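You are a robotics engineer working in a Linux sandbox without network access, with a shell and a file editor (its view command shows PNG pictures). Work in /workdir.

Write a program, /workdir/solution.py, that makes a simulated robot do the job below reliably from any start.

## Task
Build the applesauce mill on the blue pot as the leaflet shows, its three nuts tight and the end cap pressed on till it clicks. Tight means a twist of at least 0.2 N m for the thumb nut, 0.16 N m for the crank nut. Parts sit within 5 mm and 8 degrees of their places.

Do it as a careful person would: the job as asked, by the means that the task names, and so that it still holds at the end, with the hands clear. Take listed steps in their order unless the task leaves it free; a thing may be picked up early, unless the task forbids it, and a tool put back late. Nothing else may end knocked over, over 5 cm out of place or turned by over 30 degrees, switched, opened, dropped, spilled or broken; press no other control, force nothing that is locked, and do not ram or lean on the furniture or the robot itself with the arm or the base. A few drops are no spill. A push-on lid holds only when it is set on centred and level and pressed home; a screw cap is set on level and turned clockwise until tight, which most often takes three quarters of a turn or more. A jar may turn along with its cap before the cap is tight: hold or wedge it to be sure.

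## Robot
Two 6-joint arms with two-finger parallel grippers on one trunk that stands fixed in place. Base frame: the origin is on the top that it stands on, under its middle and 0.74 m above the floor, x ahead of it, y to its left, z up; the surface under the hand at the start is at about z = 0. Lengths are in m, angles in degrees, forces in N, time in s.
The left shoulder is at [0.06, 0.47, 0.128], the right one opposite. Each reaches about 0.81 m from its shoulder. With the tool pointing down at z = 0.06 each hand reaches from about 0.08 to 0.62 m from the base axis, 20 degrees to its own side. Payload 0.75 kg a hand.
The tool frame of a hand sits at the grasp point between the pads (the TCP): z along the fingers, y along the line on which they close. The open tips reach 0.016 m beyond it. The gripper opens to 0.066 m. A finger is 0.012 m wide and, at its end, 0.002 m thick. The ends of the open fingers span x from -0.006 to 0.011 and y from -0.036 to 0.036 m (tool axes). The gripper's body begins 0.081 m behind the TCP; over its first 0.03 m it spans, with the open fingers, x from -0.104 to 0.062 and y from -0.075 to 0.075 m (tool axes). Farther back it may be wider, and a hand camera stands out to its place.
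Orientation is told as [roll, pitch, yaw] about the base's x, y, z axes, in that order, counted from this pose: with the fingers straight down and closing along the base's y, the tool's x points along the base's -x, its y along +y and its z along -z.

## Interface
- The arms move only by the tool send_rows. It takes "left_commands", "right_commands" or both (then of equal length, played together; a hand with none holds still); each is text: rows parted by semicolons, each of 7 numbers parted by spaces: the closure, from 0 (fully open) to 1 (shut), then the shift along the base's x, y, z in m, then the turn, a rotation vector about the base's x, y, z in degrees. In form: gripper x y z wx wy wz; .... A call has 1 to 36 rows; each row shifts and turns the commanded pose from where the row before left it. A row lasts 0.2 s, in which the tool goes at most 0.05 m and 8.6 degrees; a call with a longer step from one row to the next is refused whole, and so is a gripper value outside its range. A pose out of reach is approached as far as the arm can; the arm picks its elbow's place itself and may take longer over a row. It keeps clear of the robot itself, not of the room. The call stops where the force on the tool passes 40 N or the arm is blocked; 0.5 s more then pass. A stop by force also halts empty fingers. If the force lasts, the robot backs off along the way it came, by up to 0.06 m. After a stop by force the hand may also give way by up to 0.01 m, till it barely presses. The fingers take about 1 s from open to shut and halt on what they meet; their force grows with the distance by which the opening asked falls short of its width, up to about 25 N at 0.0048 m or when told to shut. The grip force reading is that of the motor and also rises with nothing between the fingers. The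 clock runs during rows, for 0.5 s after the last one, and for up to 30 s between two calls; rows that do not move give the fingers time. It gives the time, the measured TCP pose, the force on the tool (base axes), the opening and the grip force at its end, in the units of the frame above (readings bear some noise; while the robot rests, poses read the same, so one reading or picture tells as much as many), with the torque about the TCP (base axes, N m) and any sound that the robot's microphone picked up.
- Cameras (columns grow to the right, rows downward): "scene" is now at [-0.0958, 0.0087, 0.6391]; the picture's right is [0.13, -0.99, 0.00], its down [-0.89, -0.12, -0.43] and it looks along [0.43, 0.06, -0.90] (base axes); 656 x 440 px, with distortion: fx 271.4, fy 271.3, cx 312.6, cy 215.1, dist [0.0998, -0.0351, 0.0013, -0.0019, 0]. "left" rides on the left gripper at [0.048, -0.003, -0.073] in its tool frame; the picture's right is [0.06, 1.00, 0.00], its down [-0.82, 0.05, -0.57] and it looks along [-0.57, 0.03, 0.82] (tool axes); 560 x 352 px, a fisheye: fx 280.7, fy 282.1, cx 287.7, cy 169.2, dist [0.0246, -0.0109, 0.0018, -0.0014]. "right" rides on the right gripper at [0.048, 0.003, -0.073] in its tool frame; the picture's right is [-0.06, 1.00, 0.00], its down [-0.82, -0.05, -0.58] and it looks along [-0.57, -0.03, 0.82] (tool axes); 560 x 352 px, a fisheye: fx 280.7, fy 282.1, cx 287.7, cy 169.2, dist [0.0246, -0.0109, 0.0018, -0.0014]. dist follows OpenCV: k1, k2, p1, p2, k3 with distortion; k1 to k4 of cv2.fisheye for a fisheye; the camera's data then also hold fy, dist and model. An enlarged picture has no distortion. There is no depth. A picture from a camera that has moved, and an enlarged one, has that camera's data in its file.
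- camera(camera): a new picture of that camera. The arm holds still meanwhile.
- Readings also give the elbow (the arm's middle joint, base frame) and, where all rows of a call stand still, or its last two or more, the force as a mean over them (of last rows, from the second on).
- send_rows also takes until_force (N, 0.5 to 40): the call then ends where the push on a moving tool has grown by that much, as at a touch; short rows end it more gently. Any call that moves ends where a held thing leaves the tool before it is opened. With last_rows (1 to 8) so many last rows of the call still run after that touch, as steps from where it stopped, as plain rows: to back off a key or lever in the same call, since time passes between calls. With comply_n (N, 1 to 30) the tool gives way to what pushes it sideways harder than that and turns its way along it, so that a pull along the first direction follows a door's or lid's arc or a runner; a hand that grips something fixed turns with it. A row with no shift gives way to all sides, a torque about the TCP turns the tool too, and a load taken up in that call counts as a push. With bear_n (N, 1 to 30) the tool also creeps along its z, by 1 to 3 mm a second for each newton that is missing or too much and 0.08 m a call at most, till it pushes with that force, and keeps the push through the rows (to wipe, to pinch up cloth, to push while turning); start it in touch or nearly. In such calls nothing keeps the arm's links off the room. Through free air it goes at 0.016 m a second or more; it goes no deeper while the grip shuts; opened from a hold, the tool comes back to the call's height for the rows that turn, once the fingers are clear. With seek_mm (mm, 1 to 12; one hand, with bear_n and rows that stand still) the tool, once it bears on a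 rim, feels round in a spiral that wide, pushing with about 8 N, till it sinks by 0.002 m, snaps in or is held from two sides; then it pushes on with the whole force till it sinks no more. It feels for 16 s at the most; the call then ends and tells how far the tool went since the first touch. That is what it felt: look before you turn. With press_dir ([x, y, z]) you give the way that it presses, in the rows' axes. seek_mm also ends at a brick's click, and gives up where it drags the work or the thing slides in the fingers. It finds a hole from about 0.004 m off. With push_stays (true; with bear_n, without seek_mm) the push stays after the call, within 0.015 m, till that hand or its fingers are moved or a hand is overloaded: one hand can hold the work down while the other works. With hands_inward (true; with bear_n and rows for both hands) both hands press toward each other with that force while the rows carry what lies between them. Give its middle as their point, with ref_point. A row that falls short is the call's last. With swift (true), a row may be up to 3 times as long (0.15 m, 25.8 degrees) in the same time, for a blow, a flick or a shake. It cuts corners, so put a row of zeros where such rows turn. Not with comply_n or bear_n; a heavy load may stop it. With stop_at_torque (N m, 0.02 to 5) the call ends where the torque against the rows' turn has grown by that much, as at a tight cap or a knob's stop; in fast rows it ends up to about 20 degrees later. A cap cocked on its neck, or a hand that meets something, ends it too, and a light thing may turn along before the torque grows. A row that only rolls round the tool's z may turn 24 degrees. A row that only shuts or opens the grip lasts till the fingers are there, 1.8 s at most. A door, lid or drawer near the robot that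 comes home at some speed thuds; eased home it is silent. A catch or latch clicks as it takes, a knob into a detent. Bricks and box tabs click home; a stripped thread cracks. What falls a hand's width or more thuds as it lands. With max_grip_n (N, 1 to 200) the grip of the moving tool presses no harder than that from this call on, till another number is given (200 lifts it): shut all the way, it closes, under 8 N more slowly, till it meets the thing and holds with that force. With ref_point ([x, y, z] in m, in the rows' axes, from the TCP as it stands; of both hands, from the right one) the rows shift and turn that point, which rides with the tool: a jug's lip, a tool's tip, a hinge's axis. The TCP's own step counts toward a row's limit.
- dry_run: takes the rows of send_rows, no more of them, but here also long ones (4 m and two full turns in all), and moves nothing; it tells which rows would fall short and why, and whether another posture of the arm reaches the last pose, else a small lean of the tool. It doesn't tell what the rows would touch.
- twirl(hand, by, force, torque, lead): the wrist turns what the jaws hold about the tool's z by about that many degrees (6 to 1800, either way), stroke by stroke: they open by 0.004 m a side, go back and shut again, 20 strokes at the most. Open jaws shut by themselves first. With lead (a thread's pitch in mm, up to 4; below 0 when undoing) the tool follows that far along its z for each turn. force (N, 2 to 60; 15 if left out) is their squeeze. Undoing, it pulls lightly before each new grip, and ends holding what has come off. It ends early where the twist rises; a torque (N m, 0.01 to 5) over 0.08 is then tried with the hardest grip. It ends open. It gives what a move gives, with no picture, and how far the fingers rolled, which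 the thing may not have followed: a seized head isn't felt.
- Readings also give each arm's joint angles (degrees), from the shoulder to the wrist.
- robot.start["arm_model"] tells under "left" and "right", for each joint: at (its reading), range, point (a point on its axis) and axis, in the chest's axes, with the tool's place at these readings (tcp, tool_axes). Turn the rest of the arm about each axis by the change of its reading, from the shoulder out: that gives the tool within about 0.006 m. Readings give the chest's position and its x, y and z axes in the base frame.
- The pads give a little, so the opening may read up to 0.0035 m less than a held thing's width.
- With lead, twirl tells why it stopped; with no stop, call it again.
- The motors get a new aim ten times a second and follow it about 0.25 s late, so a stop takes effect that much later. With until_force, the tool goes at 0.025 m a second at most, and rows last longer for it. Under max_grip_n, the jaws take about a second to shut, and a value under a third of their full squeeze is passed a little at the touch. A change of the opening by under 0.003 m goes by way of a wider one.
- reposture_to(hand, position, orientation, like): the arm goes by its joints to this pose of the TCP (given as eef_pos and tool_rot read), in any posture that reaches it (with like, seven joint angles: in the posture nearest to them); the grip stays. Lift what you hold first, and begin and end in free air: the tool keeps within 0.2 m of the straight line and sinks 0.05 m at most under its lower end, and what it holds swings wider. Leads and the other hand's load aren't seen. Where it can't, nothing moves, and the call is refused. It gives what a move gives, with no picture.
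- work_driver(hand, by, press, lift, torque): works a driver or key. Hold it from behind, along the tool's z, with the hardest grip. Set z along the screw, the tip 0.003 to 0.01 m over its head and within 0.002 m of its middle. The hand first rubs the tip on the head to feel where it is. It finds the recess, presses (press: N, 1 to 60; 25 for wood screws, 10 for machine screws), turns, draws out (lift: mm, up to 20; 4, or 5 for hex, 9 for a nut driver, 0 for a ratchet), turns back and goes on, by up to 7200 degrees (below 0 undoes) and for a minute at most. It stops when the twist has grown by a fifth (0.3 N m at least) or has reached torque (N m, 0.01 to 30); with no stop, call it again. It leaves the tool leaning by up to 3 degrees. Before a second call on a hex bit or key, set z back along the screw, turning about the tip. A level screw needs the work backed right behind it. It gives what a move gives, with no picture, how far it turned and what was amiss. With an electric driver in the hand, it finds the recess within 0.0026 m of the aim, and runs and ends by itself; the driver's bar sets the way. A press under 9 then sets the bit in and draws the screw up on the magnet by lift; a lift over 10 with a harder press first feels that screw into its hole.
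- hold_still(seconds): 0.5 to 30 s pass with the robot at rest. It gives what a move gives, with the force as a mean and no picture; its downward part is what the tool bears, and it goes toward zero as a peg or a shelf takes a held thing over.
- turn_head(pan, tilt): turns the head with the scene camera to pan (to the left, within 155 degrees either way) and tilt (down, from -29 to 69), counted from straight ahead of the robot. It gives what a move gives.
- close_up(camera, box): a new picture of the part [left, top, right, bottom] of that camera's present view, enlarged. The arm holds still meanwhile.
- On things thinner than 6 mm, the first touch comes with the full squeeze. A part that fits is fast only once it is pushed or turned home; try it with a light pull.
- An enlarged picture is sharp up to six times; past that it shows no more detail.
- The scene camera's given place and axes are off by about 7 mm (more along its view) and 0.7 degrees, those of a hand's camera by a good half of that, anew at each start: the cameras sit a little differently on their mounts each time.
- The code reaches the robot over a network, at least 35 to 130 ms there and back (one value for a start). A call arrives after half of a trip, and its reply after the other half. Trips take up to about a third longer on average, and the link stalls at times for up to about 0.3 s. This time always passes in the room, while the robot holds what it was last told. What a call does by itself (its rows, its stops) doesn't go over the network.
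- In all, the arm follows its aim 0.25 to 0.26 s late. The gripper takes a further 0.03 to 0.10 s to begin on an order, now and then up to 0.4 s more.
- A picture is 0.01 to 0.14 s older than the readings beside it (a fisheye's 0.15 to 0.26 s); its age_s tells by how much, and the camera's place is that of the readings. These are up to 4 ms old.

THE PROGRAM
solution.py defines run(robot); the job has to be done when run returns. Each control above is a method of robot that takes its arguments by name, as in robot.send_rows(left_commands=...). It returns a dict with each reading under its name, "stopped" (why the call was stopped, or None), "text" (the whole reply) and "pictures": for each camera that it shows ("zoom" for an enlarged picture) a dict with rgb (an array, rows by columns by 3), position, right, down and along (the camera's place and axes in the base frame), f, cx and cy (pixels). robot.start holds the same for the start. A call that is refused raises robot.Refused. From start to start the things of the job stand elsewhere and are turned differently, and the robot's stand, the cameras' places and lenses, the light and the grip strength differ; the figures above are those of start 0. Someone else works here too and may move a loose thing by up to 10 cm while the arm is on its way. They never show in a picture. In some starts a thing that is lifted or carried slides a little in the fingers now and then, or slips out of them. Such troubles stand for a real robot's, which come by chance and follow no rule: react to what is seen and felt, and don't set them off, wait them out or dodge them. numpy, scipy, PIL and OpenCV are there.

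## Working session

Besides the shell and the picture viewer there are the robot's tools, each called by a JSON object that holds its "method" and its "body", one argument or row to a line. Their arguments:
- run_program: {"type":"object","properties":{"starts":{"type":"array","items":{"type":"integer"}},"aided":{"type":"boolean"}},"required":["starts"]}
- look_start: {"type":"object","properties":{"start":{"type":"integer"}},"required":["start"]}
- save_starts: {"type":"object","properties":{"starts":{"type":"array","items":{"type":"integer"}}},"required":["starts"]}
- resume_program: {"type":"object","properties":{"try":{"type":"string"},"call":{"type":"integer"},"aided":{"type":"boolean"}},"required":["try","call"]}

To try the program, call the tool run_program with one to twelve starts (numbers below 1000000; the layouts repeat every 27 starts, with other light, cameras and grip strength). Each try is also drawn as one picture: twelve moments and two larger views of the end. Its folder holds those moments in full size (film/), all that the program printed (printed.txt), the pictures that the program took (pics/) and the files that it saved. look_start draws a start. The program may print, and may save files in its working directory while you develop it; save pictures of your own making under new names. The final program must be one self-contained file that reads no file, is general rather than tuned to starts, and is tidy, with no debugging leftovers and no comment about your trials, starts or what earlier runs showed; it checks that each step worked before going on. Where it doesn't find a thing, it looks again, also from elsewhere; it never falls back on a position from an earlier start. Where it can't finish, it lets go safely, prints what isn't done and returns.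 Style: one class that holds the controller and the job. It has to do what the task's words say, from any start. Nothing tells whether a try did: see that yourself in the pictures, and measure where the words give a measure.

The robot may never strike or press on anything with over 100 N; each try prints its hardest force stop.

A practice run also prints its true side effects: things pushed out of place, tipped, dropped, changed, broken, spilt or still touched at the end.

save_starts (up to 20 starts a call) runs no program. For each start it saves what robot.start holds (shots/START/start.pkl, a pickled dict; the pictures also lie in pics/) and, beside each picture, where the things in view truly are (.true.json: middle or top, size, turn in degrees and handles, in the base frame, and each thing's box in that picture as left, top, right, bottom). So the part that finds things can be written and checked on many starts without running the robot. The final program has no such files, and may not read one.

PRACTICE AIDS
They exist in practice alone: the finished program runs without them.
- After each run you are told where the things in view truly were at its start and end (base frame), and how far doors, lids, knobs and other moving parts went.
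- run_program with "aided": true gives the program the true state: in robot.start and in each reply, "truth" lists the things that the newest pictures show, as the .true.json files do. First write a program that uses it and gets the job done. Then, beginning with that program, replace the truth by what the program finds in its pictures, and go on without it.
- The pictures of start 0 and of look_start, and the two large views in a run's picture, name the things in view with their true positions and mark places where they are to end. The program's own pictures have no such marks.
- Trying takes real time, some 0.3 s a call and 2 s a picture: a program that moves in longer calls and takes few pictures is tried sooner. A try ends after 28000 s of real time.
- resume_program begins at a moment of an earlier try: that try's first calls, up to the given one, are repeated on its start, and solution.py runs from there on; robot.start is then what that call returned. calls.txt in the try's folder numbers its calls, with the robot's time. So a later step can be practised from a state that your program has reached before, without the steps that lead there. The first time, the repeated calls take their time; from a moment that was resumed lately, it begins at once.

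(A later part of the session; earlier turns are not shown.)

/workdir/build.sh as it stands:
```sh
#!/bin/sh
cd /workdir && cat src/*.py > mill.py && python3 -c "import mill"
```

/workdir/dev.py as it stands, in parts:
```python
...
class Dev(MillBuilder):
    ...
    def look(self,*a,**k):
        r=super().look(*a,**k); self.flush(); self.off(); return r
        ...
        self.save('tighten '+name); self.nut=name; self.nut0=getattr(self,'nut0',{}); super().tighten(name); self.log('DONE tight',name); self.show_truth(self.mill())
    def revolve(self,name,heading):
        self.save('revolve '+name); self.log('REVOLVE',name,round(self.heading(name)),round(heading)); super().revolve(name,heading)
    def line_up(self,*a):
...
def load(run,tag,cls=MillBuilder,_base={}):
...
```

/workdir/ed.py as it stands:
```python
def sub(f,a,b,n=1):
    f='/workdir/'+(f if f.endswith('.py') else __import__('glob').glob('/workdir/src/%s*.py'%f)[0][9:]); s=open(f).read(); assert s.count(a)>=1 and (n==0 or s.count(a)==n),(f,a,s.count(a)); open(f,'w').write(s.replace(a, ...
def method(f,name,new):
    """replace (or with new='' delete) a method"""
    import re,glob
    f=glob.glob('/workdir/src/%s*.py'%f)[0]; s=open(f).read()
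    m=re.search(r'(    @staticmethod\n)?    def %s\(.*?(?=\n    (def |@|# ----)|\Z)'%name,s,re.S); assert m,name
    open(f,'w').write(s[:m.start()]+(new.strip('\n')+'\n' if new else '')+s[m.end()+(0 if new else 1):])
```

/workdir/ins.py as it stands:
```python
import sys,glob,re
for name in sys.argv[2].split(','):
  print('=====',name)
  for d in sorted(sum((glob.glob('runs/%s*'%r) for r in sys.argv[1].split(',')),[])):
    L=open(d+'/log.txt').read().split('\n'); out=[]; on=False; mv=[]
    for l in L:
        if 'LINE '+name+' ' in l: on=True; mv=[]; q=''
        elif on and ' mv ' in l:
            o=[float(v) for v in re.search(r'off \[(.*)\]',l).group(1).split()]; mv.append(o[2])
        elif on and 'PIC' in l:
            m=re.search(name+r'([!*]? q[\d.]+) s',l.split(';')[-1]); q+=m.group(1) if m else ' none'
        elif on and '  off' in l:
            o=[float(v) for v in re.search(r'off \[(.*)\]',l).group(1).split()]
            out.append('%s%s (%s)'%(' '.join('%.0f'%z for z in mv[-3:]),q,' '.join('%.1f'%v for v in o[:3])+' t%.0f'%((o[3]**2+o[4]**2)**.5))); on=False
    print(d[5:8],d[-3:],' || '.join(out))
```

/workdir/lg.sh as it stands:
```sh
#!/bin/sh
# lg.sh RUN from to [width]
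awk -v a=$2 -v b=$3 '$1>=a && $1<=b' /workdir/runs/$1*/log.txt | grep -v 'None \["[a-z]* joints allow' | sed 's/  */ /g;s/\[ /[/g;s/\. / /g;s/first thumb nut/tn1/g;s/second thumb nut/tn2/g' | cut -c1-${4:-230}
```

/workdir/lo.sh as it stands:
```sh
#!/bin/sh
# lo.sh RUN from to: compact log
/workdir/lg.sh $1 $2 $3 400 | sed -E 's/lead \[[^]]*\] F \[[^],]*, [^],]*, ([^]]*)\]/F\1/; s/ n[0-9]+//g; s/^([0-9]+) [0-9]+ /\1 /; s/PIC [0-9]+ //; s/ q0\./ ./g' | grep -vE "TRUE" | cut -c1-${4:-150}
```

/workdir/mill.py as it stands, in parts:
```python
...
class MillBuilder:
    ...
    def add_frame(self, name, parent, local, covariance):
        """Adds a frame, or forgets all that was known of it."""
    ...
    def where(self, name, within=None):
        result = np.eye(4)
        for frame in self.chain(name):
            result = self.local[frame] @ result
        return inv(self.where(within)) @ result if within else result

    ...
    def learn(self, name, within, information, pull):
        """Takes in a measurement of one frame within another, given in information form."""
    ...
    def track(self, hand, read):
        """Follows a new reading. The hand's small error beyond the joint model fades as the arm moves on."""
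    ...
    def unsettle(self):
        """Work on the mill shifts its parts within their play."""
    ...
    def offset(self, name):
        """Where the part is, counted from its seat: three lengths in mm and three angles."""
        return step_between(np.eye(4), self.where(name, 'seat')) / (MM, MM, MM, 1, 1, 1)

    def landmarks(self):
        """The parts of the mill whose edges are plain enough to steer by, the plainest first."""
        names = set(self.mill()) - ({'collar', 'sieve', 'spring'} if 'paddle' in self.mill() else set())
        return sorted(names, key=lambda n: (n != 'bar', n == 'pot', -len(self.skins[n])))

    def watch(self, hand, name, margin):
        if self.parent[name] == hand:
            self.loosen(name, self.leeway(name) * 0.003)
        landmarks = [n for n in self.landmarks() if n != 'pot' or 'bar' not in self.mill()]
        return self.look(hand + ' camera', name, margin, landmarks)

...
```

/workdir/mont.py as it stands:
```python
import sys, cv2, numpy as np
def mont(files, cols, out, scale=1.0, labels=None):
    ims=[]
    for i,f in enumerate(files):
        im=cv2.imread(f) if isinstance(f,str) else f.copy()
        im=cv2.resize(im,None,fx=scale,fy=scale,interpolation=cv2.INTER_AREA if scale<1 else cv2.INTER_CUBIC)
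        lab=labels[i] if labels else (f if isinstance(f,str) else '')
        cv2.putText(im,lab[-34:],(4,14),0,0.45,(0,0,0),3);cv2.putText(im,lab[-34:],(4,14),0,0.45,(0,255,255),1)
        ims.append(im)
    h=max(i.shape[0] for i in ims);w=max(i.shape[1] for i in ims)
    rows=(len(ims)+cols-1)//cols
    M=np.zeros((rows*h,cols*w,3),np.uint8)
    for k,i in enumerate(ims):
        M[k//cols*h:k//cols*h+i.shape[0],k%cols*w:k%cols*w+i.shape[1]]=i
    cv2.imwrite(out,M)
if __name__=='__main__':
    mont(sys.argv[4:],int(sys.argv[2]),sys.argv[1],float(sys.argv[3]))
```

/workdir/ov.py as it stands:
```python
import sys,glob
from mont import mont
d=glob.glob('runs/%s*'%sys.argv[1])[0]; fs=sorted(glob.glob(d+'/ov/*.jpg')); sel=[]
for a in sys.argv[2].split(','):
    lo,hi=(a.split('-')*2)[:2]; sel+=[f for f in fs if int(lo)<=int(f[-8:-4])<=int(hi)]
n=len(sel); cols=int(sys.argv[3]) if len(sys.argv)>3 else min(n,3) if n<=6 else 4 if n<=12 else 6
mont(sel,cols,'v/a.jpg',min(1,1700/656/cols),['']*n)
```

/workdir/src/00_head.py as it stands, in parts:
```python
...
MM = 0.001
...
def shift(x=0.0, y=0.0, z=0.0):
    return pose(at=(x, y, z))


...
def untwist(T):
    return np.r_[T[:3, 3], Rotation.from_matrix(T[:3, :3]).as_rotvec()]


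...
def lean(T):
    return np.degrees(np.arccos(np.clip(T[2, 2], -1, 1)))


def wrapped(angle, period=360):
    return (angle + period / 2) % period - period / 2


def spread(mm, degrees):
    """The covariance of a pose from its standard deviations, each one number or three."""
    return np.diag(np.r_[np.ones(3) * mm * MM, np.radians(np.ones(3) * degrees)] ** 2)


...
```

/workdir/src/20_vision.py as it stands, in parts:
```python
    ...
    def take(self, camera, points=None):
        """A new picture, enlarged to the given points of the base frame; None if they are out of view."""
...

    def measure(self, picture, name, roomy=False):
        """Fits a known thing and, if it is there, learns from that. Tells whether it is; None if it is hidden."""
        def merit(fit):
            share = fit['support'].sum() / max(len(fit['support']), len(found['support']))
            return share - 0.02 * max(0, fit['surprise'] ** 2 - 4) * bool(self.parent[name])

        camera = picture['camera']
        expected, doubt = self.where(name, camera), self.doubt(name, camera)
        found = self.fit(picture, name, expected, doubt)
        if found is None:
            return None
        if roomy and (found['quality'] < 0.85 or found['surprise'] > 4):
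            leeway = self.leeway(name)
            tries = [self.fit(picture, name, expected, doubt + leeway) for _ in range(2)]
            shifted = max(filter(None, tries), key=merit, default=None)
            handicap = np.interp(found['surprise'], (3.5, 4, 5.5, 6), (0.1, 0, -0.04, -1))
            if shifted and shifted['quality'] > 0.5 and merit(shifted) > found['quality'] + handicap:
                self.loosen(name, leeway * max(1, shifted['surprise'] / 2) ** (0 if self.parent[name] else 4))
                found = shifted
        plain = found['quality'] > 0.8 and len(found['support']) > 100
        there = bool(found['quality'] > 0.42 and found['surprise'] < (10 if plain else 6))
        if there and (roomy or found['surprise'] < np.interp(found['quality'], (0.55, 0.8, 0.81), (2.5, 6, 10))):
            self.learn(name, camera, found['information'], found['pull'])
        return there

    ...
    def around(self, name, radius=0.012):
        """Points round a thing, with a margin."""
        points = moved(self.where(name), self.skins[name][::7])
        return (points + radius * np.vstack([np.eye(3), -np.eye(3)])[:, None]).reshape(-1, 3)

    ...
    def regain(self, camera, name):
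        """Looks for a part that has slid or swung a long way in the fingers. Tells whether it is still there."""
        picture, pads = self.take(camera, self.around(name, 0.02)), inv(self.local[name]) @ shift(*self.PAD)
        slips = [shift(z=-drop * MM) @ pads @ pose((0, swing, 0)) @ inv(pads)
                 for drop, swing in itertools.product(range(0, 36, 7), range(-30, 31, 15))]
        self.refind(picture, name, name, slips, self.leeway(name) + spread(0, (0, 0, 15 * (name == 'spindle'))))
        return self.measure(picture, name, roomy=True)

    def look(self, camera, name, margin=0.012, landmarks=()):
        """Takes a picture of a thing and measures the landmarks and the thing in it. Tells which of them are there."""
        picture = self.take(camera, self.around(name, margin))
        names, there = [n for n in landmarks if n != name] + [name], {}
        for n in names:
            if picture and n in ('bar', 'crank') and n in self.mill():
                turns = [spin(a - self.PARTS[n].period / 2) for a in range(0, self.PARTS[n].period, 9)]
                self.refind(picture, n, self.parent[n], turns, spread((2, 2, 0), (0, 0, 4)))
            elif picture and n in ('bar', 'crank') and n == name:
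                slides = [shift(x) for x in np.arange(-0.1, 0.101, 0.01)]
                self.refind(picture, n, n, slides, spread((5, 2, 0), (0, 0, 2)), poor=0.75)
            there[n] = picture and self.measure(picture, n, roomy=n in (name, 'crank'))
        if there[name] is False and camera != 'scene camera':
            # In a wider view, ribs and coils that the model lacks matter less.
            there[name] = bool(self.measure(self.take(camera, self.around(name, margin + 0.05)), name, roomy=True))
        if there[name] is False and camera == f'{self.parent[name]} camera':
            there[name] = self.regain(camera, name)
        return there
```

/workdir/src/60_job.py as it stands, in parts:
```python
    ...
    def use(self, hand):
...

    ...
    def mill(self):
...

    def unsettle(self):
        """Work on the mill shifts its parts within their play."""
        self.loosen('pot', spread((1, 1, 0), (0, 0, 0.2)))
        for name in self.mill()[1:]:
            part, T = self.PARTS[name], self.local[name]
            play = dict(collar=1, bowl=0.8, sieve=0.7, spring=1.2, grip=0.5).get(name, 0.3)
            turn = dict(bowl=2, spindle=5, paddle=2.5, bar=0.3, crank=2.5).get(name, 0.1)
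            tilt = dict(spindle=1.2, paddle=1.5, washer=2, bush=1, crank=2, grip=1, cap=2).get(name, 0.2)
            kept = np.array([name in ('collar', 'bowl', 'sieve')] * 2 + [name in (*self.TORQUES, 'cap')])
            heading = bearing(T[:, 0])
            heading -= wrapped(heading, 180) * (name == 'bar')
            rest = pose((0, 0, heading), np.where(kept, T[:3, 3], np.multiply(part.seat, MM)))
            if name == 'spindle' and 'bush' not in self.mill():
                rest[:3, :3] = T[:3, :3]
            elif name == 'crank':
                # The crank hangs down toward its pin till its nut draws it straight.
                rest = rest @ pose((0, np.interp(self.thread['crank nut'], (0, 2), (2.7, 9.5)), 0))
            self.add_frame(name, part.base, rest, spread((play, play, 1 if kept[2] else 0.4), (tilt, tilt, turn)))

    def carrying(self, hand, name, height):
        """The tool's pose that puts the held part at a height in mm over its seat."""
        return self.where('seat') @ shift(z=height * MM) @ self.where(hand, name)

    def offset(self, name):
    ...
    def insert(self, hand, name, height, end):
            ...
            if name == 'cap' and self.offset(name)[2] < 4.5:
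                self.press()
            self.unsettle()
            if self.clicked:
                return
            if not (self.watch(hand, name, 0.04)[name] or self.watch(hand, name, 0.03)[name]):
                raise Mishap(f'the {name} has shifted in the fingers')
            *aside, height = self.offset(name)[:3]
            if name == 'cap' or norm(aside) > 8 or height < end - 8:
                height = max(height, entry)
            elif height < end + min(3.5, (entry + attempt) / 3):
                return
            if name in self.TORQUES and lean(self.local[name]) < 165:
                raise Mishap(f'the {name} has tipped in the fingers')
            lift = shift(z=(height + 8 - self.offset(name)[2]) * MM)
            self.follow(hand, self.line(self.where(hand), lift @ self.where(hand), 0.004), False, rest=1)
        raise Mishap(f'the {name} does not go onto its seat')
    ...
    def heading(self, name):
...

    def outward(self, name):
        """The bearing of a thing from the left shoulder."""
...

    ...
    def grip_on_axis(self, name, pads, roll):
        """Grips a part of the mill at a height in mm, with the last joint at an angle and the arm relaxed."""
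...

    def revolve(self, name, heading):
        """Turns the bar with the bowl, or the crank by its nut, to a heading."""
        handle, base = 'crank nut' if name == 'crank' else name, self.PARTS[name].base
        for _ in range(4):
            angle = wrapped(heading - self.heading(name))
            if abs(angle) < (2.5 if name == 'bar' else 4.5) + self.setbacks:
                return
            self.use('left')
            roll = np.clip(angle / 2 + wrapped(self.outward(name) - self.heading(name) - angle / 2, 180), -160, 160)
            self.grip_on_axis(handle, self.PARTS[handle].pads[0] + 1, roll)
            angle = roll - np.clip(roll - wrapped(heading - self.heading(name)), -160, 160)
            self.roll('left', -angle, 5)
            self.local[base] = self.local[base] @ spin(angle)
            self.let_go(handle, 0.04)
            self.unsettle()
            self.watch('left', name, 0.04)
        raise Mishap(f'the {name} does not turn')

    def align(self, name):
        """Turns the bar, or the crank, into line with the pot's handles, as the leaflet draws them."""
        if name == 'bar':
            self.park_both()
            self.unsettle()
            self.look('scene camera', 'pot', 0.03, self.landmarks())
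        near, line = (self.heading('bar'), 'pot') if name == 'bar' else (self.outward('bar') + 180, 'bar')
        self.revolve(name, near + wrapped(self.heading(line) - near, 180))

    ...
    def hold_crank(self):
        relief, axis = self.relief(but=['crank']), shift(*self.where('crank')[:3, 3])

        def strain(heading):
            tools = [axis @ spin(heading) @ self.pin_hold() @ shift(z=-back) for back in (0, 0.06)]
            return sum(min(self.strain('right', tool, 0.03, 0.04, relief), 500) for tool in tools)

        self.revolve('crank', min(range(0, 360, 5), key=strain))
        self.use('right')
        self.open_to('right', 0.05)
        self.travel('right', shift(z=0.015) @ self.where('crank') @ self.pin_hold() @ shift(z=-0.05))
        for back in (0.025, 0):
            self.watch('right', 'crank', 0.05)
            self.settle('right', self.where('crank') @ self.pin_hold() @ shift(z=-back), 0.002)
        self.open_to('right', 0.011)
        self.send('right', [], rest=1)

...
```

```bash
cd /workdir && python3 ins.py 038,039 "crank,grip,cap" | grep -v '^03. ... $' | cut -c1-200
```

```text
===== crank
038 271 15 5 -1 q0.79 (1.7 -0.7 1.0 t3) || 9 7 7 none (-0.2 0.5 6.9 t1)
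038 275 8 1 0 q0.80 (0.9 0.2 0.2 t0) || 14 9 6 none (0.7 -0.1 6.6 t1)
038 281 14 6 -0 q0.71 (1.4 0.4 0.8 t1) || 12 8 6 none (0.5 -0.7 6.1 t1)
038 282 20 9 -1 q0.62 (0.4 -0.1 -0.4 t1) || 11 7 5 none (0.9 -0.7 5.3 t1)
038 283 16 7 -0 q0.63 (0.2 0.7 -0.3 t0) || 17 12 6 none (0.9 0.5 7.2 t0)
038 284 16 4 0 q0.69 (-0.6 0.7 0.1 t0) || 14 10 6 none (1.0 -0.9 7.1 t1)
038 285 10 1 1 q0.67 (1.1 -0.2 0.8 t1) || 16 10 6 none (-0.2 0.3 6.4 t2)
038 287 17 8 -0 q0.66 (-0.3 -0.3 -0.6 t1) || 14 8 6 none (-0.1 -0.1 5.8 t1)
038 288 16 8 0 q0.65 (1.8 -1.5 0.8 t2) || 11 11 6 none (0.2 0.3 6.8 t1)
038 289 13 4 -2 q0.70 (0.0 -0.2 -1.6 t1) || 16 10 5 none (-0.2 0.7 6.3 t1)
038 290 8 6 -0 q0.74 (0.7 -0.5 -0.8 t0) || 16 10 6 none (-0.2 0.5 6.1 t1)
039 283 12 1 -0 q0.67 (-0.3 0.7 -0.5 t1) || 11 9 7 none none (-4.5 3.2 7.6 t3)
039 286 18 8 -1 q0.67 (0.7 -0.1 -0.2 t1) || 15 8 5 none (-0.2 -2.4 5.9 t1)
039 291 8 3 0 q0.83 (0.8 0.1 0.1 t1) || 18 9 6 none (0.6 0.2 6.2 t1)
039 292 13 5 -2 q0.58 (0.6 -0.9 -1.6 t0) || 16 12 7 none (0.6 -0.3 6.4 t0)
039 294 11 1 -1 q0.82 (-0.4 0.5 0.3 t2) || 15 10 5 none (0.6 0.5 6.2 t1)
039 295 13 4 -0 q0.79 (-0.3 -1.0 1.2 t1) || 10 7 7 none (0.2 0.7 6.6 t1)
039 296 7 1 -1* q0.84 (0.2 -0.5 0.2 t4) || 14 10 6 none (-1.0 0.2 7.0 t1)
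039 297 14 5 -0 q0.80 (-0.2 -0.6 -0.2 t1) || 15 11 5 none (-0.1 -0.7 5.7 t0)
039 298 15 7 -0 q0.75 (-0.0 0.9 -0.7 t0) || 14 9 6 none (-0.7 -1.0 7.5 t1)
039 299 10 1 0 q0.78 (-0.9 2.5 1.1 t1) || 18 12 6 none (-0.3 1.1 6.7 t1)
039 300 13 4 0 q0.71 (0.0 0.4 -0.3 t1) || 15 10 6 none (-0.7 -0.1 5.7 t1)
===== grip
038 271 16 8 -1 q0.72 (-0.2 0.6 1.6 t2)
038 275 13 4 0 q0.78 (0.9 -0.0 2.4 t2)
038 281 10 1 0 q0.71 (0.5 0.6 2.9 t2)
038 282 10 1 -1 q0.66 (0.2 0.5 2.1 t2)
038 283 16 6 -1 q0.65 (0.9 -0.3 2.1 t2)
038 284 16 7 1 q0.75 (0.4 0.0 2.0 t1)
038 285 4 1 -0* q0.74 (0.4 0.3 2.1 t1)
038 287 7 1 0 q0.70 (-0.1 0.1 1.8 t1)
038 288 18 8 -0 q0.56 (1.1 0.8 1.8 t1)
038 289 16 6 -2 q0.78 (0.8 0.0 1.1 t3)
038 290 23 12 1 q0.68 (0.4 0.4 1.7 t1)
039 286 13 3 -0 q0.60 (-2.9 2.0 0.7 t2)
039 291 11 1 -1 q0.81 (0.1 0.7 2.1 t2)
039 292 20 10 1 q0.71 (-0.0 0.2 1.6 t1)
039 294 10 1 -1 q0.77 (0.2 0.7 1.7 t3)
039 295 10 1 0 q0.68 (0.5 -0.0 1.5 t1)
039 297 12 2 -1 q0.76 (-0.1 0.7 1.6 t2)
039 298 18 7 -0 q0.71 (-0.1 0.7 2.1 t2)
039 299 6 1 1 q0.78 (0.4 0.6 1.9 t1)
039 300 7 1 1 q0.64 (0.0 0.7 2.0 t2)
===== cap
038 271 2 -1 -1 q0.70 (4.3 -1.2 -0.3 t5)
038 275 0 -2 -2* q0.92 (4.9 -2.7 -2.2 t6)
038 281 -0 -1 -0* q0.78 (4.0 -5.1 -0.8 t9)
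038 282 -0 -1 -2 q0.79 (0.6 1.8 -0.5 t1)
038 283 2 -1 -0 q0.78 (-1.7 -3.3 0.6 t6)
038 284 4 -2 -2 q0.83 (1.8 -3.6 -0.2 t5)
038 285 -1 -2 -2 q0.84 (-0.6 -0.3 1.0 t2)
038 287 5 -2 -2! q0.40 (0.0 0.0 -2.1 t0)
038 288 -2 -3 -2 q0.77 (2.3 -1.1 0.7 t4)
038 289 1 -2 -1 q0.84 (-0.6 -0.5 1.1 t1)
038 290 1 -1 1* q0.57 (6.0 0.1 3.5 t4)
039 286 5 3 -1! q0.31* q0.82 (-2.3 4.8 -5.0 t9)
039 291 -0 -2 -2 q0.90 (0.1 -1.1 0.1 t1)
039 292 -0 -1 -0 q0.79 (0.1 0.3 -0.6 t1)
039 294 4 -2 -2 q0.86 (-0.7 1.4 -0.7 t1)
039 295 -2 -3 -2* q0.85 (1.1 -3.0 2.2 t5)
039 297 -0 -2 -2 q0.83 (1.0 0.1 0.2 t0)
039 298 3 -0 -1* q0.81 (4.6 -1.5 1.2 t7)
039 299 -0 -2 -1* q0.87 (-1.4 -1.6 6.9 t4)
039 300 2 -1 -1 q0.85 (-0.8 0.4 0.1 t2)
```

```bash
cd /workdir && for d in runs/039_*; do awk -v d=${d##*start} '/PIC/{ if (prev ~ /! q[0-9.]+ s[0-9.]+ n[0-9]+$/ && $0 !~ /;/ && $0 !~ /scene/ && prev !~ /scene/) {n=split(prev,a,";"); print d, a[n], " -> ", $0}; prev=$0}' $d/log.txt; done | sed 's/  */ /g' | cut -c1-150
```

```text
283 crank nut! q0.23 s2.4 n150 -> 816 1198 PIC 816 left crank nut q0.43 s1.3 n46
283 crank nut! q0.26 s4.3 n180 -> 821 1202 PIC 821 left crank nut! q0.24 s3.9 n91
283 885 1276 PIC 885 left crank nut! q0.37 s2.6 n187 -> 887 1287 PIC 887 left 
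283 890 1287 PIC 890 left crank nut! q0.71 s3.7 n47 -> 891 1287 PIC 891 left crank nut! q0.49 s2.4 n70
283 891 1287 PIC 891 left crank nut! q0.49 s2.4 n70 -> 896 1306 PIC 896 right 
283 903 1310 PIC 903 right crank nut! q0.53 s4.3 n259 -> 904 1310 PIC 904 right crank nut! q0.37 s0.3 n227
283 904 1310 PIC 904 right crank nut! q0.37 s0.3 n227 -> 905 1310 PIC 905 right crank nut! q0.40 s2.2 n231
283 905 1310 PIC 905 right crank nut! q0.40 s2.2 n231 -> 906 1310 PIC 906 right crank nut! q0.26 s2.0 n230
283 906 1310 PIC 906 right crank nut! q0.26 s2.0 n230 -> 907 1310 PIC 907 right crank nut! q0.48 s1.7 n258
283 907 1310 PIC 907 right crank nut! q0.48 s1.7 n258 -> 911 1325 PIC 911 left 
283 925 1343 PIC 925 right crank nut! q0.37 s1.9 n202 -> 929 1354 PIC 929 left 
286 242 365 PIC 242 left spring! q0.42 s0.5 n509 -> 243 365 PIC 243 left spring q0.75 s0.9 n133
286 crank nut! q0.37 s4.3 n175 -> 806 1197 PIC 806 left crank nut! q0.39 s4.2 n86
286 cap! q0.31 s3.2 n142 -> 1015 1537 PIC 1015 left cap* q0.82 s3.8 n55
294 crank! q0.38 s2.1 n217 -> 752 1066 PIC 752 right crank! q0.30 s2.7 n78
295 99 136 PIC 99 left sieve! q0.01 s0.1 n420 -> 100 136 PIC 100 left sieve! q0.03 s0.4 n251
295 spindle! q0.42 s1.5 n85 -> 165 226 PIC 165 right spindle! q0.41 s1.5 n85
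295 165 226 PIC 165 right spindle! q0.41 s1.5 n85 -> 166 226 PIC 166 right spindle q0.55 s0.6 n271
296 crank nut! q0.41 s1.1 n196 -> 728 1080 PIC 728 right crank nut q0.60 s1.1 n96
296 crank! q0.29 s0.9 n95 -> 817 1219 PIC 817 left crank! q0.15 s1.0 n149
296 crank nut! q0.18 s1.8 n178 -> 820 1228 PIC 820 left crank nut! q0.17 s1.6 n88
296 crank nut! q0.14 s0.7 n227 -> 824 1233 PIC 824 left crank nut! q0.19 s1.8 n90
296 crank nut! q0.12 s1.2 n210 -> 842 1257 PIC 842 left crank nut! q0.15 s0.7 n100
296 crank nut! q0.17 s1.8 n255 -> 847 1264 PIC 847 left crank nut! q0.19 s5.4 n72
296 crank nut! q0.12 s0.8 n211 -> 866 1288 PIC 866 left crank nut! q0.17 s1.5 n96
296 crank nut! q0.17 s2.4 n252 -> 873 1295 PIC 873 left crank nut! q0.21 s3.1 n96
296 crank nut! q0.12 s0.6 n213 -> 891 1318 PIC 891 left crank nut! q0.20 s2.5 n100
296 crank nut! q0.13 s1.3 n253 -> 899 1327 PIC 899 left crank nut! q0.22 s3.7 n97
296 crank nut! q0.16 s0.9 n213 -> 917 1350 PIC 917 left crank nut! q0.16 s1.2 n100
296 crank nut! q0.13 s1.5 n254 -> 922 1356 PIC 922 left crank nut! q0.17 s2.0 n95
296 crank nut! q0.14 s0.5 n213 -> 940 1379 PIC 940 left crank nut! q0.18 s0.8 n99
296 crank nut! q0.16 s3.1 n254 -> 945 1385 PIC 945 left crank nut! q0.18 s2.2 n96
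297 121 172 PIC 121 left sieve! q0.04 s0.4 n418 -> 122 172 PIC 122 left sieve! q0.06 s0.7 n249
298 spindle! q0.41 s1.4 n93 -> 166 228 PIC 166 right spindle! q0.39 s1.5 n94
298 166 228 PIC 166 right spindle! q0.39 s1.5 n94 -> 167 228 PIC 167 right spindle q0.47 s0.6 n262
299 722 1050 PIC 722 right crank nut! q0.36 s1.7 n425 -> 723 1050 PIC 723 right crank nut q0.62 s1.8 n131
300 268 390 PIC 268 left spring! q0.04 s0.5 n470 -> 269 390 PIC 269 left spring! q0.04 s0.3 n135
300 crank nut! q0.25 s3.2 n174 -> 835 1259 PIC 835 left crank nut* q0.62 s3.1 n92
```

```bash
cd /workdir && ./lo.sh 039_start286 795 813 230; ./lo.sh 039_start300 826 842 230; python3 ov.py 039_start286 799,801,805,806,809 3; cp v/a.jpg v/b.jpg; python3 ov.py 039_start300 828,830,834,835,838 3
```

```text
795 left bar .83 s1.2; bowl .90 s1.2; paddle .87 s2.2; bush .70 s2.0; crank nut .54 s4.7; crank .57 s2.8
796 mv l 22 err [0.6 0.9 0.1] F2.4 op 0.042
798 mv r 16 err [0.4 -0.5 -0.5] F1.3 op 0.05
799 REFIND crank [-0 -0 -0.] 1.8s
799 right bar .88 s1.9; bowl .91 s4.9; crank nut .45 s3.0; tn2 .78 s1.5; tn1 .80 s2.9; washer .85 s1.7; crank .48 s3.3
800 mv r 4 err [0.1 0.4 1.1] F3.7 op 0.05
801 REFIND crank [-0 -0 -0.] 2.5s
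801 right bar .84 s1.4; bowl .71 s1.1; bush .73 s2.4; crank nut .47 s3.7; tn2 .70 s2.3; tn1 .78 s4.5; washer .67 s2.4; crank* .58 s2.5
802 mv r 3 err [-0.9 0.5 -1 ] F0.2 op 0.05
804 mv l 22 err [0.2 -0.1 0.2] F-6.1 op 0.042
805 left bar .81 s1.3; bowl .87 s2.1; paddle .44 s5.5; crank* .75 s2.8; bush .56 s2.1; tn2 .72 s1.5; crank nut! .37 s4.3
806 left crank nut! .39 s4.2
807 mv l 3 err [0.8 0.5 -1.4] F4.6 op 0.042
808 mv l 2 err [0.2 0.4 -0.9] F3.7 op 0.042
809 left bar .85 s1.5; bowl .81 s2.7; paddle .75 s2.1; crank .64 s3.3; bush .61 s3.4; crank nut .52 s2.2
810 mv l 1 err [-0.6 -0.2 2.1] F4.1 op 0.042
811 mv l 1 err [0.3 0.2 -1 ] F-6.4 op 0.042
813 roll 300 to 152 T 0.01 lead [-0 -0 0.1 0.1 -0.2 0.9] 0.0251 rel 292 base -68 play 4 tilt 10
827 mv r 16 err [-0.4 -0 -0.1] F0.2 op 0.0498
828 REFIND crank [0 0 -0.] 1.6s
828 right bar .89 s1.9; bowl .86 s3.1; crank nut .58 s1.7; tn1 .72 s1.9; tn2 .63 s1.2; washer .69 s1.6; crank .53 s3.0
829 mv r 3 err [1 0.5 0.6] F3.4 op 0.0498
830 REFIND crank [0 0 0.] 1.9s
830 right bar .90 s0.4; bowl .78 s1.2; crank nut .56 s1.4; tn1 .82 s1.3; tn2 .68 s2.7; washer .77 s1.3; crank .53 s0.6
831 mv r 3 err [-0.7 0.5 -1.4] F-0.4 op 0.0498
833 mv l 22 err [1.1 -0.6 2 ] F-6.1 op 0.0422
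834 left bar .88 s1.8; bowl .89 s1.7; paddle .56 s5.6; crank .58 s1.3; bush .58 s3.0; crank nut! .25 s3.2
835 left crank nut* .62 s3.1
836 mv l 2 err [-0.3 -1 0.4] F0.9 op 0.0422
837 mv l 2 err [0.8 -0.4 -2.7] F5.2 op 0.0422
838 mv l 1 err [-0 -0.3 -2.5] F4.0 op 0.0422
839 left bar .87 s2.0; bowl .84 s0.9; paddle .73 s1.5; crank .74 s1.7; bush .76 s1.1; crank nut* .59 s2.2
840 mv l 2 err [0.4 0.2 0.7] F4.0 op 0.0422
842 roll 300 to 151 T 0.06 lead [0.1 -0 -0.1 0 -0 0.7] 0.0262 rel 294 base -64 play 4 tilt 10
```

View /workdir/v/b.jpg

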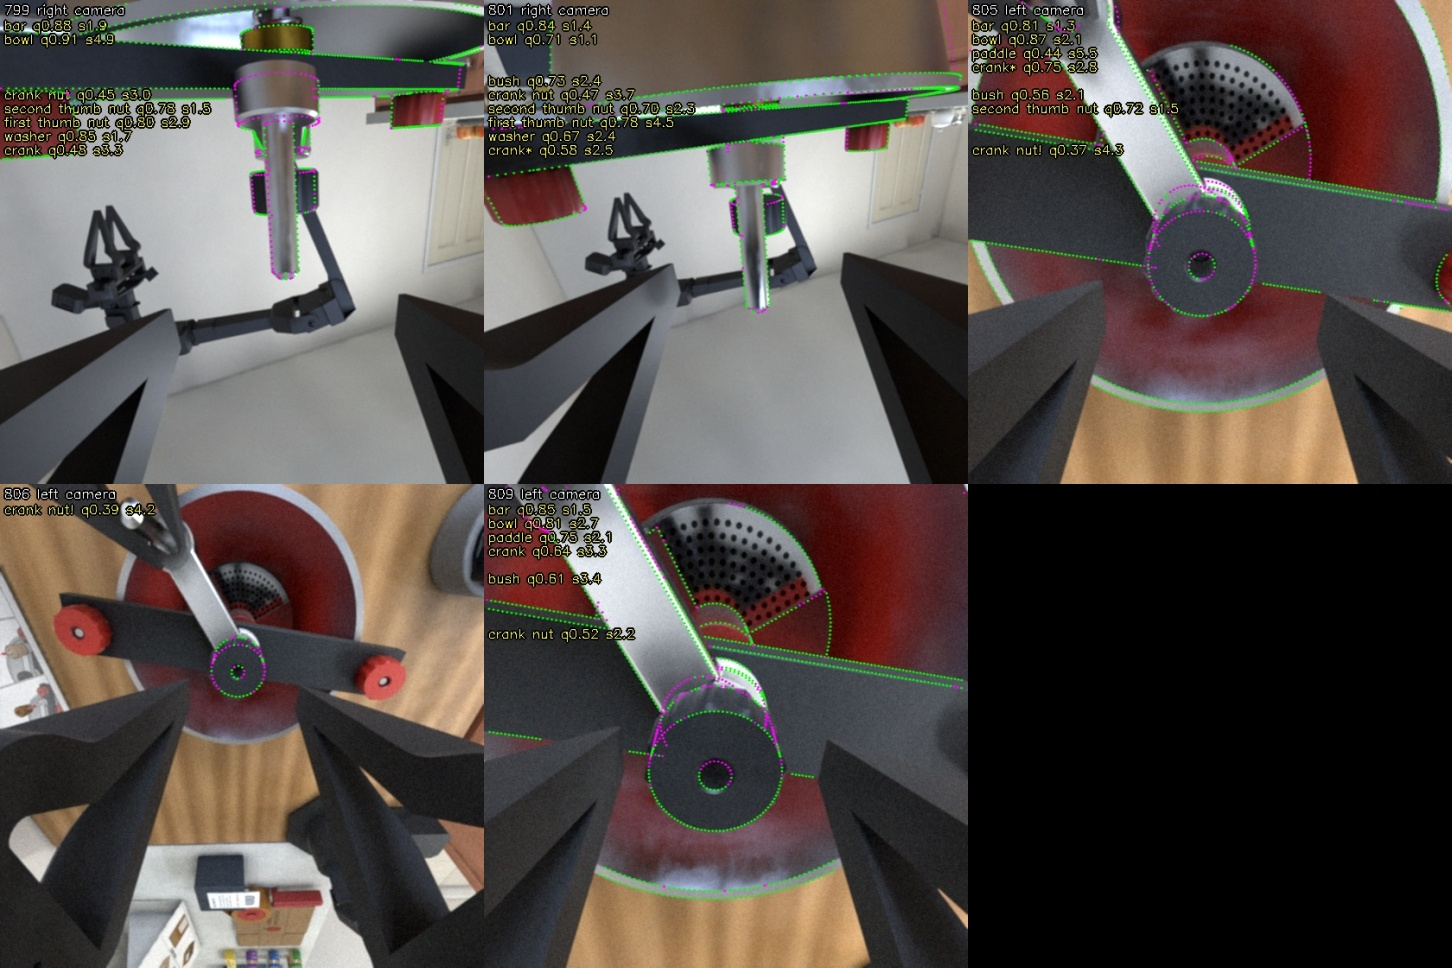

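```bash
cd /workdir && cat > e5.py <<'E'
from ed import *
sub('20','''    def measure(self, picture, name, roomy=False):''','''    def measure(self, picture, name, roomy=False, least=0.42):''')
sub('20','''        there = bool(found['quality'] > 0.42 and found['surprise'] < (10 if plain else 6))''','''        least -= 0.02 * self.setbacks * (roomy and name in self.mill())
        there = bool(found['quality'] > least and found['surprise'] < (10 if plain else 6))''')
sub('20','''roomy=n in (name, 'crank'))
        if there[name] is False and camera != 'scene camera':
            # In a wider view, ribs and coils that the model lacks matter less.
            there[name] = bool(self.measure(self.take(camera, self.around(name, margin + 0.05)), name, roomy=True))
        if there[name] is False and camera == f'{self.parent[name]} camera':
            there[name] = self.regain(camera, name)
''','''roomy=n == name or (n == 'crank' and name in ('grip', 'cap')))
        if there[name] is False and camera == f'{self.parent[name]} camera':
            there[name] = self.regain(camera, name)
        if there[name] is False and camera != 'scene camera':
            # In a wider view, ribs and coils that the model lacks matter less.
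            picture = self.take(camera, self.around(name, margin + 0.05))
            there[name] = bool(self.measure(picture, name, roomy=True, least=0.52))
''')
sub('60','''            self.add_frame(name, part.base, rest, spread((play, play, 1 if kept[2] else 0.4), (tilt, tilt, turn)))
''','''            self.add_frame(name, part.base, rest, spread((play, play, 1 if kept[2] else 0.4), (tilt, tilt, turn)))
        if 'bush' in self.mill():
            # The bush holds the spindle in the bar's hole.
            information = np.diag([1, 1, 0, 0, 0, 0]) / (0.5 * MM) ** 2
            self.learn('bush', 'bar', information, information @ untwist(self.where('bar', 'bush')))
''')
sub('60','''            if name == 'cap' or norm(aside) > 8 or height < end - 8:''','''            if name == 'cap' or norm(aside) > (3 + attempt / 3 if name in self.TORQUES else 8) or height < end - 8:''')
sub('60','''        """Turns the bar with the bowl, or the crank by its nut, to a heading."""
        handle, base = 'crank nut' if name == 'crank' else name, self.PARTS[name].base
        for _ in range(4):
            angle = wrapped(heading - self.heading(name))
            if abs(angle) < (2.5 if name == 'bar' else 4.5) + self.setbacks:
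                return
            self.use('left')
            roll = np.clip(angle / 2 + wrapped(self.outward(name) - self.heading(name) - angle / 2, 180), -160, 160)
            self.grip_on_axis(handle, self.PARTS[handle].pads[0] + 1, roll)
            angle = roll - np.clip(roll - wrapped(heading - self.heading(name)), -160, 160)
''','''        """Turns the bar with the bowl, or the crank by its nut, to a heading; by a loose nut, only clockwise."""
        def lack():
            angle = wrapped(heading - self.heading(name))
            return angle - 360 * (self.thread.get(handle, 0) > 0 and angle > tolerance + 5)

        handle, base = 'crank nut' if name == 'crank' else name, self.PARTS[name].base
        for _ in range(5):
            angle = lack()
            if abs(angle) < tolerance + self.setbacks:
                return
            self.use('left')
            roll = np.clip(angle / 2 + wrapped(self.outward(name) - self.heading(name) - angle / 2, 180), -160, 160)
            self.grip_on_axis(handle, self.PARTS[handle].pads[0] + 1, roll)
            angle = roll - np.clip(roll - lack(), -160, 160)
''')
sub('60','def revolve(self, name, heading):','def revolve(self, name, heading, tolerance):')
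sub('60','''self.revolve(name, near + wrapped(self.heading(line) - near, 180))''','''self.revolve(name, near + wrapped(self.heading(line) - near, 180), 2.5 if name == 'bar' else 4.5)''')
sub('60','''self.revolve('crank', min(range(0, 360, 5), key=strain))''','''self.revolve('crank', min(range(0, 360, 5), key=strain), 7)''')
E
python3 e5.py; grep -n "def lack" -A16 src/60_job.py; cat src/40_plan.py
```

```text
472:        def lack():
473-            angle = wrapped(heading - self.heading(name))
474-            return angle - 360 * (self.thread.get(handle, 0) > 0 and angle > tolerance + 5)
475-
476-        handle, base = 'crank nut' if name == 'crank' else name, self.PARTS[name].base
477-        for _ in range(5):
478-            angle = lack()
479-            if abs(angle) < tolerance + self.setbacks:
480-                return
481-            self.use('left')
482-            roll = np.clip(angle / 2 + wrapped(self.outward(name) - self.heading(name) - angle / 2, 180), -160, 160)
483-            self.grip_on_axis(handle, self.PARTS[handle].pads[0] + 1, roll)
484-            angle = roll - np.clip(roll - lack(), -160, 160)
485-            self.roll('left', -angle, 5)
486-            self.local[base] = self.local[base] @ spin(angle)
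487-            self.let_go(handle, 0.04)
488-            self.unsettle()

    # ---- Planning ----

    @staticmethod
    def skin(shape, gap):
        """Points all over a shape's surface."""
        points = []
        for kind, corners, centre in shape:
            if kind == 'lathe':
                for a, b in zip(corners, np.roll(corners, -1, 0)):
                    for r, z in np.linspace(a, b, int(norm(b - a) / gap) + 2):
                        angles = np.linspace(0, 2 * np.pi, int(2 * np.pi * r / gap) + 6)
                        points.append(centre + np.c_[r * np.cos(angles), r * np.sin(angles), z + 0 * angles])
            elif kind == 'hull':
                for triangle in corners[ConvexHull(corners).simplices]:
                    count = int(norm(np.ptp(triangle, axis=0)) / gap) + 1
                    i, j = np.tril_indices(count + 1)
                    points.append(np.c_[count - i, i - j, j] @ triangle / count)
        points = np.vstack(points)
        return points[np.unique(np.round(points / gap * 1.5), axis=0, return_index=True)[1]]

    def cells(self, points):
        return tuple(np.clip(np.round((points[:, :2] - self.MAP_CORNER) / self.CELL), 0, np.subtract(self.MAP, 1))
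                     .astype(int).T)

    def held(self, hand):
        return [name for name in self.things() if hand in self.chain(name)]

    def load(self, hand):
        """Points on what a hand holds, in its frame."""
        return np.vstack([np.zeros((0, 3)), *[moved(self.where(n, hand), self.skins[n][::5]) for n in self.held(hand)]])

    def relief(self, but=(), hands=()):
        """Height maps of what stands on the table: as it is, and swollen by ever wider margins."""
        heights, but = np.full(self.MAP, -1, np.float32), (*but, *self.held('left'), *self.held('right'))
        points = np.vstack([moved(self.where(name), self.skins[name]) for name in self.things() if name not in but]
                           + [moved(self.where(hand), self.skin(self.shape(hand), 0.005)) for hand in hands])
        np.maximum.at(heights, self.cells(points), points[:, 2].astype(np.float32))
        return np.array([cv2.dilate(heights, cv2.getStructuringElement(cv2.MORPH_ELLIPSE, (2 * n + 1,) * 2))
                         + 0.7 * n * self.CELL for n in (0, 1, 2, 4, 7)])

    def crowding(self, hand, posture, opening, relief, load=None):
        """A cost for how near the arm comes to anything; infinite where it would touch."""
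        _, elbow, wrist, tool = self.links(hand, posture)
        finger = self.finger + (0, opening / 2, 0)
        forearm = np.linspace(elbow[:3, 3], wrist[:3, 3], 25) - (0, 0, 0.04)
        bulk = np.vstack([moved(tool, self.body), forearm])
        points = np.vstack([bulk, *[moved(tool, p) for p in (finger, finger * (1, -1, 1), load) if p is not None]])
        cells = self.cells(points)
        near = (relief[:, cells[0], cells[1]] > points[:, 2]).sum(1)
        if near[0] or bulk[:, 2].min() < 0.008:
            return np.inf
        return near ** 0.3 @ (0, 6, 3, 1, 0.3) + 300 * max(0, (self.unknown[cells] - points[:, 2]).max())

    def strain(self, hand, tool, opening, rise, relief, load=None):
        """A cost for working at a pose and rising from it; infinite where that can't be done."""
        postures = np.array([self.posture(hand, shift(z=z) @ tool) for z in (0, rise)])
        room = self.joint_room(postures - np.degrees(self.errors[hand + ' arm'][:6])).min(0)
        if room.min() < 0:
            return np.inf
        return (np.exp(-room / 6).sum() * 6 + abs(postures[0, [3, 5]]) @ (0.03, 0.02)
                + self.crowding(hand, postures[0], opening, relief, load))

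    def tool_at(self, point, azimuth, tilt=0.0, side=0.0):
        """The tool with its pads at a point; its camera looks toward the azimuth, and its fingers tilt that way."""
        return pose((0, 0, azimuth), point) @ pose((side, 0, 0)) @ pose((0, -tilt, 0)) @ self.DOWN @ shift(*-self.PAD)

    def grasps(self, name, tilts):
        """The ways to hold a part: each with a cost and the tool's pose in the part's frame."""
        for tilt, (rank, z) in itertools.product(tilts, enumerate(self.PARTS[name].pads)):
            cost = (tilt / 15) ** 2 + 2 * rank
            z = MM * max(z, 5 + 0.03 * abs(tilt))
            if name == 'collar':
                for a, way in itertools.product(range(0, 360, 15), (90, -90)):
                    yield cost, spin(a) @ self.tool_at((0.068, 0, z), way, tilt)
            elif name == 'bowl':
                for a, half, way in itertools.product(range(30, 151, 15), (0, 180), (1, -1)):
                    yield cost, spin(a + half) @ self.tool_at((0.0665, 0, z), 90 * way, tilt, 21 * way)
            elif name in ('bar', 'crank'):
                spots = (0, -15, 15) if name == 'bar' else (26, 34)
                for (order, x), a in itertools.product(enumerate(spots), (0, 180)):
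                    yield cost + 4 * bool(order), self.tool_at((x * MM, 0, z), a, tilt)
                for a in range(0, 360, 30) if name == 'crank' else ():
                    yield cost + 30, self.tool_at((0.06, 0, 0.028), a, tilt)
            else:
                for a in range(0, 360, 15):
                    grasp = self.tool_at((0, 0, z), a, tilt)
                    yield cost, grasp @ shift(self.PAD[0]) if 'nut' in name and not tilt else grasp

    def gap(self, name):
        """The opening with which the fingers go over a part."""
        return (self.PARTS[name].width + (24 if name == 'bowl' else 14)) * MM

    def options(self, hand, name, places, rise, tilts, relief):
        """For each grasp, the cost of the best of these places for the part, and that place."""
        known, result = {}, []
        for cost, grasp in self.grasps(name, tilts):
            strains = []
            for place in places:
                if place[2, 2] < 0.87 and abs(place[2, :3] @ grasp[:3, 1]) > 0.13:
                    strains.append(np.inf)
                    continue
                key = ((place @ grasp).round(4) + 0).tobytes()
                if key not in known:
                    known[key] = self.strain(hand, place @ grasp, self.gap(name), rise, relief)
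                strains.append(known[key])
            cost += min(strains) + self.random.uniform(0, 3 * self.setbacks)
            result.append((cost, grasp, places[np.argmin(strains)]))
        return result

    def best_move(self, hand, name, starts, ends, rise, tilts):
        """The cheapest way for a hand to take a part from one place to another: cost, hand, grasp and the end."""
        relief = self.relief(but=[name])
        picks = self.options(hand, name, starts, 0.03, tilts, relief)
        puts = self.options(hand, name, ends, rise, tilts, relief) if min(p[0] for p in picks) < np.inf else picks
        for (cost, grasp, start), (more, _, end) in sorted(zip(picks, puts), key=lambda pair: pair[0][0] + pair[1][0]):
            if cost + more == np.inf or self.clears_base(hand, start @ grasp):
                return cost + more, hand, grasp, end
        return np.inf, hand, None, None

    def clears_base(self, hand, tool):
        """Whether the robot lets the hand go to this pose, if that is close to the arm's own base."""
        outward = (tool[:3, 3] - self.shoulder[hand])[:2]
        if norm(outward) > 0.2:
            return True
        read = self.as_read(hand, tool)
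        above = self.posture(hand, shift(*0.08 * unit(outward), 0.08) @ read)
        tools = [self.links(hand, posture)[3] for posture in np.linspace(self.aim[hand], above, 8)]
        tools += [shift(*-0.003 * unit(outward)) @ self.raised(hand, read, read[2, 3] + z) for z in (0.03, 0.015, 0)]
        rows = [self.row(1 - 0.045 / self.WIDEST, step_between(*pair)) for pair in zip(tools, tools[1:])]
        return 'fall short' not in self.robot.dry_run(**{hand + '_commands': ';'.join(rows)})['text']

    def raised(self, hand, tool, height=0.0, inward=0.0):
        """The tool at that height at least, and drawn toward the shoulder by that much.

        It comes nearer still where the reach demands that, and draws away from the arm's own base as it rises.
        """
        rise, outward = max(0, height - tool[2, 3]), (tool[:3, 3] - self.shoulder[hand])[:2]
        result = shift(*unit(outward) * np.clip(0.142 - norm(outward), 0, rise), rise) @ tool
        wrist = result[:3, 3] - self.WRIST * tool[:3, 2] - self.shoulder[hand]
        excess = norm(wrist[:2]) - np.sqrt(max(0.596 ** 2 - wrist[2] ** 2, 0.01))
        return shift(*-unit(wrist[:2]) * max(excess, inward)) @ result

    def route(self, hand, goal):
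        """A way up, across and down to a pose, no higher or longer than it takes to clear everything well."""
        relief, start, load = self.relief(hands=[self.other(hand)]), self.where(hand), self.load(hand)

        def crowding(tool):
            posture = self.posture(hand, tool)
            overreach = np.maximum(-self.joint_room(posture) - 1, 0).sum()
            return self.crowding(hand, posture, self.opening[hand], relief, load) + 5 * overreach

        level = [(z, z, 0, 0, 0.5) for z in np.arange(0.14, 0.35, 0.02)]
        arched = self.random.uniform((0.08, 0.08, 0.14, 0, 0.2), (0.3, 0.3, 0.38, 0.15, 0.8), (150, 5))
        least, best = np.inf, None
        for tried, (first, last, top, inward, share) in enumerate([*level, *arched]):
            a = self.posture(hand, self.raised(hand, start, first))
            c = self.posture(hand, self.raised(hand, goal, last))
            b = self.posture(hand, self.raised(hand, self.links(hand, a + share * (c - a))[3], top, inward))
            across = [self.links(hand, posture)[3] for posture in (a, *self.sweep(a, b), *self.sweep(b, c))]
            up, down = self.line(start, across[0], 0.03), self.line(across[-1], goal, 0.025)
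            length, worst = 0.3 * len(up + across + down), 0
            for tool in self.random.permutation(across):
                worst = max(worst, crowding(tool))
                if length + worst >= least:
                    break
            if length + worst < least and all(crowding(tool) < np.inf for tool in up + down[:-1]):
                least, best, clear = length + worst, up + across[1:] + down, worst < 3
            if best is not None and clear and tried >= len(level) - 1:
                break
        if best is None:
            raise Mishap(f'the {hand} hand finds no free way')
        return best

    @staticmethod
    def sweep(a, b):
        return list(np.linspace(a, b, int(abs((b - a) / (4.5, 5, 6, 8, 8, 8)).max()) + 2)[1:])

    @staticmethod
    def line(a, b, length):
        """Poses along the straight way from a to b, in steps of that length at most."""
        step = step_between(a, b)
        count = int(np.ceil(max(norm(step[:3]) / length, norm(step[3:]) / 6) - 0.01))
        return [stepped(a, step * (i + 1) / count) for i in range(count)]
```

```bash
cd /workdir && cat > e5.py <<'E'
from ed import *
sub('60','''        """Turns the bar with the bowl, or the crank by its nut, to a heading; by a loose nut, only clockwise."""
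        def lack():
''','''        """Turns the bar with the bowl, or the crank by its nut, to a heading."""
        def lack():
            """A loose nut would come off if it were turned far anticlockwise, so it goes the long way round."""
''')
E
python3 e5.py; ./build.sh; sed -i 's/def revolve(self,name,heading):/def revolve(self,name,heading,tol):/; s/super().revolve(name,heading)/super().revolve(name,heading,tol)/' dev.py
cat > t4.py <<'E'
import sys
from dev import *
run='039_start283'
class R(MillBuilder):
    def take(self,camera,points=None):
        o=load(run,self.nxt); 
        if camera!='scene camera': self.track(camera.split()[0],o.read[camera.split()[0]])
        else: self.track('left',o.read['left'])
        self.opening=o.opening
        return o.pic
    def fit(self,pic,name,*a):
        f=super().fit(pic,name,*a)
        if f and self.v: print('   ',name,'q%.2f s%.1f'%(f['quality'],f['surprise']),end='')
        return f
m=load(run,801,R); m.v=True; m.unsettle()
def show(): print('\n top',((m.where('spindle','bar')@shift(z=.105))[:3,3]*1e3).round(1),'hand',(m.where('left','bar')[:3,3]*1e3).round(1),'off',m.offset('crank nut').round(1), lean(m.local['crank nut']))
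show()
m.nxt=801; m.watch('left','crank nut',.08); show()
m.nxt=803; m.look('scene camera','crank nut',.04,m.landmarks()); show()
m.nxt=804; m.watch('left','crank nut',.08); show()
m.nxt=815; m.take('left camera'); show(); m.unsettle(); print(m.watch('left','crank nut',.04)); show()
E
OMP_NUM_THREADS=1 python3 t4.py
```

```text
 top [-0.2 -0.1 35. ] hand [-8.6  5.5 88.1] off [ -1.4 -10.4  40.5  -0.1  -0.5  -0. ] 179.17491606981713
    bar q0.80 s1.0    bar q0.80 s1.1    bowl q0.85 s2.4    paddle q0.72 s3.2    crank q0.60 s3.3    crank q0.61 s3.3    spindle q0.49 s2.6    bush q0.80 s2.4    second thumb nut q0.59 s0.3    crank nut q0.75 s1.7    crank nut q0.79 s1.0    crank nut q0.73 s1.2
 top [-0.3  0.4 35.3] hand [-9.3  5.9 88.3] off [ -1.  -11.   40.5  -0.1  -0.8  -1. ] 179.22581727149654
    bar q0.75 s0.7    bar q0.74 s0.7    bowl q0.88 s1.0    paddle q0.50 s3.4    crank q0.82 s4.4    crank q0.81 s4.4    spindle q0.73 s3.0    bush q0.87 s5.7    first thumb nut q0.63 s3.0    second thumb nut q0.52 s1.0
 top [-1.4  0.4 36. ] hand [-8.2 -2.1 75.4] off [ 5.8 -5.6 27.1 -0.6 -1.1  1.9] 179.2425705496108
    bar q0.76 s1.5    bar q0.76 s1.6    bowl q0.75 s2.1    paddle q0.36 s2.5    crank q0.71 s3.4    crank q0.71 s3.4    spindle q0.56 s2.7    bush q0.77 s0.5    second thumb nut q0.68 s2.4    crank nut q0.62 s0.3    crank nut q0.62 s0.3    crank nut q0.61 s0.3
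 top [-1.4  0.7 36.3] hand [-7.1 -2.  75. ] off [ 5.7 -4.5 26.2 -0.8 -1.2  2.2] 179.20109040561

 top [-1.4  0.7 36.3] hand [ 3.4  2.8 55.2] off [-2.6  2.5  6.2 -1.1 -1.5  1.2] 179.20109040561
    bar q0.80 s0.9    bar q0.81 s0.9    bowl q0.87 s2.1    paddle q0.48 s1.8    crank q0.78 s4.7    crank q0.78 s4.7    bush q0.80 s2.1    second thumb nut q0.59 s0.7    crank nut q0.22 s2.3    crank nut q0.46 s2.1    crank nut q0.46 s2.2    crank nut q0.22 s2.3    crank nut q0.55 s0.6    crank nut q0.61 s0.5    crank nut q0.59 s1.7    crank nut q0.46 s3.7    crank nut q0.33 s2.4    crank nut q0.54 s1.9    crank nut q0.39 s3.0    crank nut q0.54 s2.8    crank nut q0.38 s2.6    crank nut q0.29 s3.5    crank nut q0.25 s0.5    crank nut q0.36 s1.3    crank nut q0.61 s2.9    crank nut q0.59 s3.6    crank nut q0.51 s4.8    crank nut q0.38 s2.0    crank nut q0.85 s3.6    crank nut q0.57 s2.8    crank nut q0.75 s2.9    crank nut q0.61 s3.2    crank nut q0.85 s3.0    crank nut q0.96 s2.7    crank nut q0.99 s3.0    crank nut q0.81 s3.3    crank nut q0.65 s1.9    crank nut q0.86 s2.1    crank nut q0.99 s1.7    crank nut q0.97 s1.7    crank nut q0.96 s2.3    crank nut q0.90 s2.5    crank nut q0.57 s1.7    crank nut q0.75 s2.8    crank nut q0.75 s1.9    crank nut q0.75 s1.8{'bar': True, 'bowl': True, 'paddle': True, 'crank': True, 'spindle': None, 'bush': True, 'first thumb nut': None, 'second thumb nut': True, 'washer': None, 'crank nut': True}

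 top [-3.  -1.1 35.5] hand [ 3.3  2.6 55.9] off [ -0.5   0.2 -17.5  -3.9  -5.9   2.6] 175.40265498174287
```

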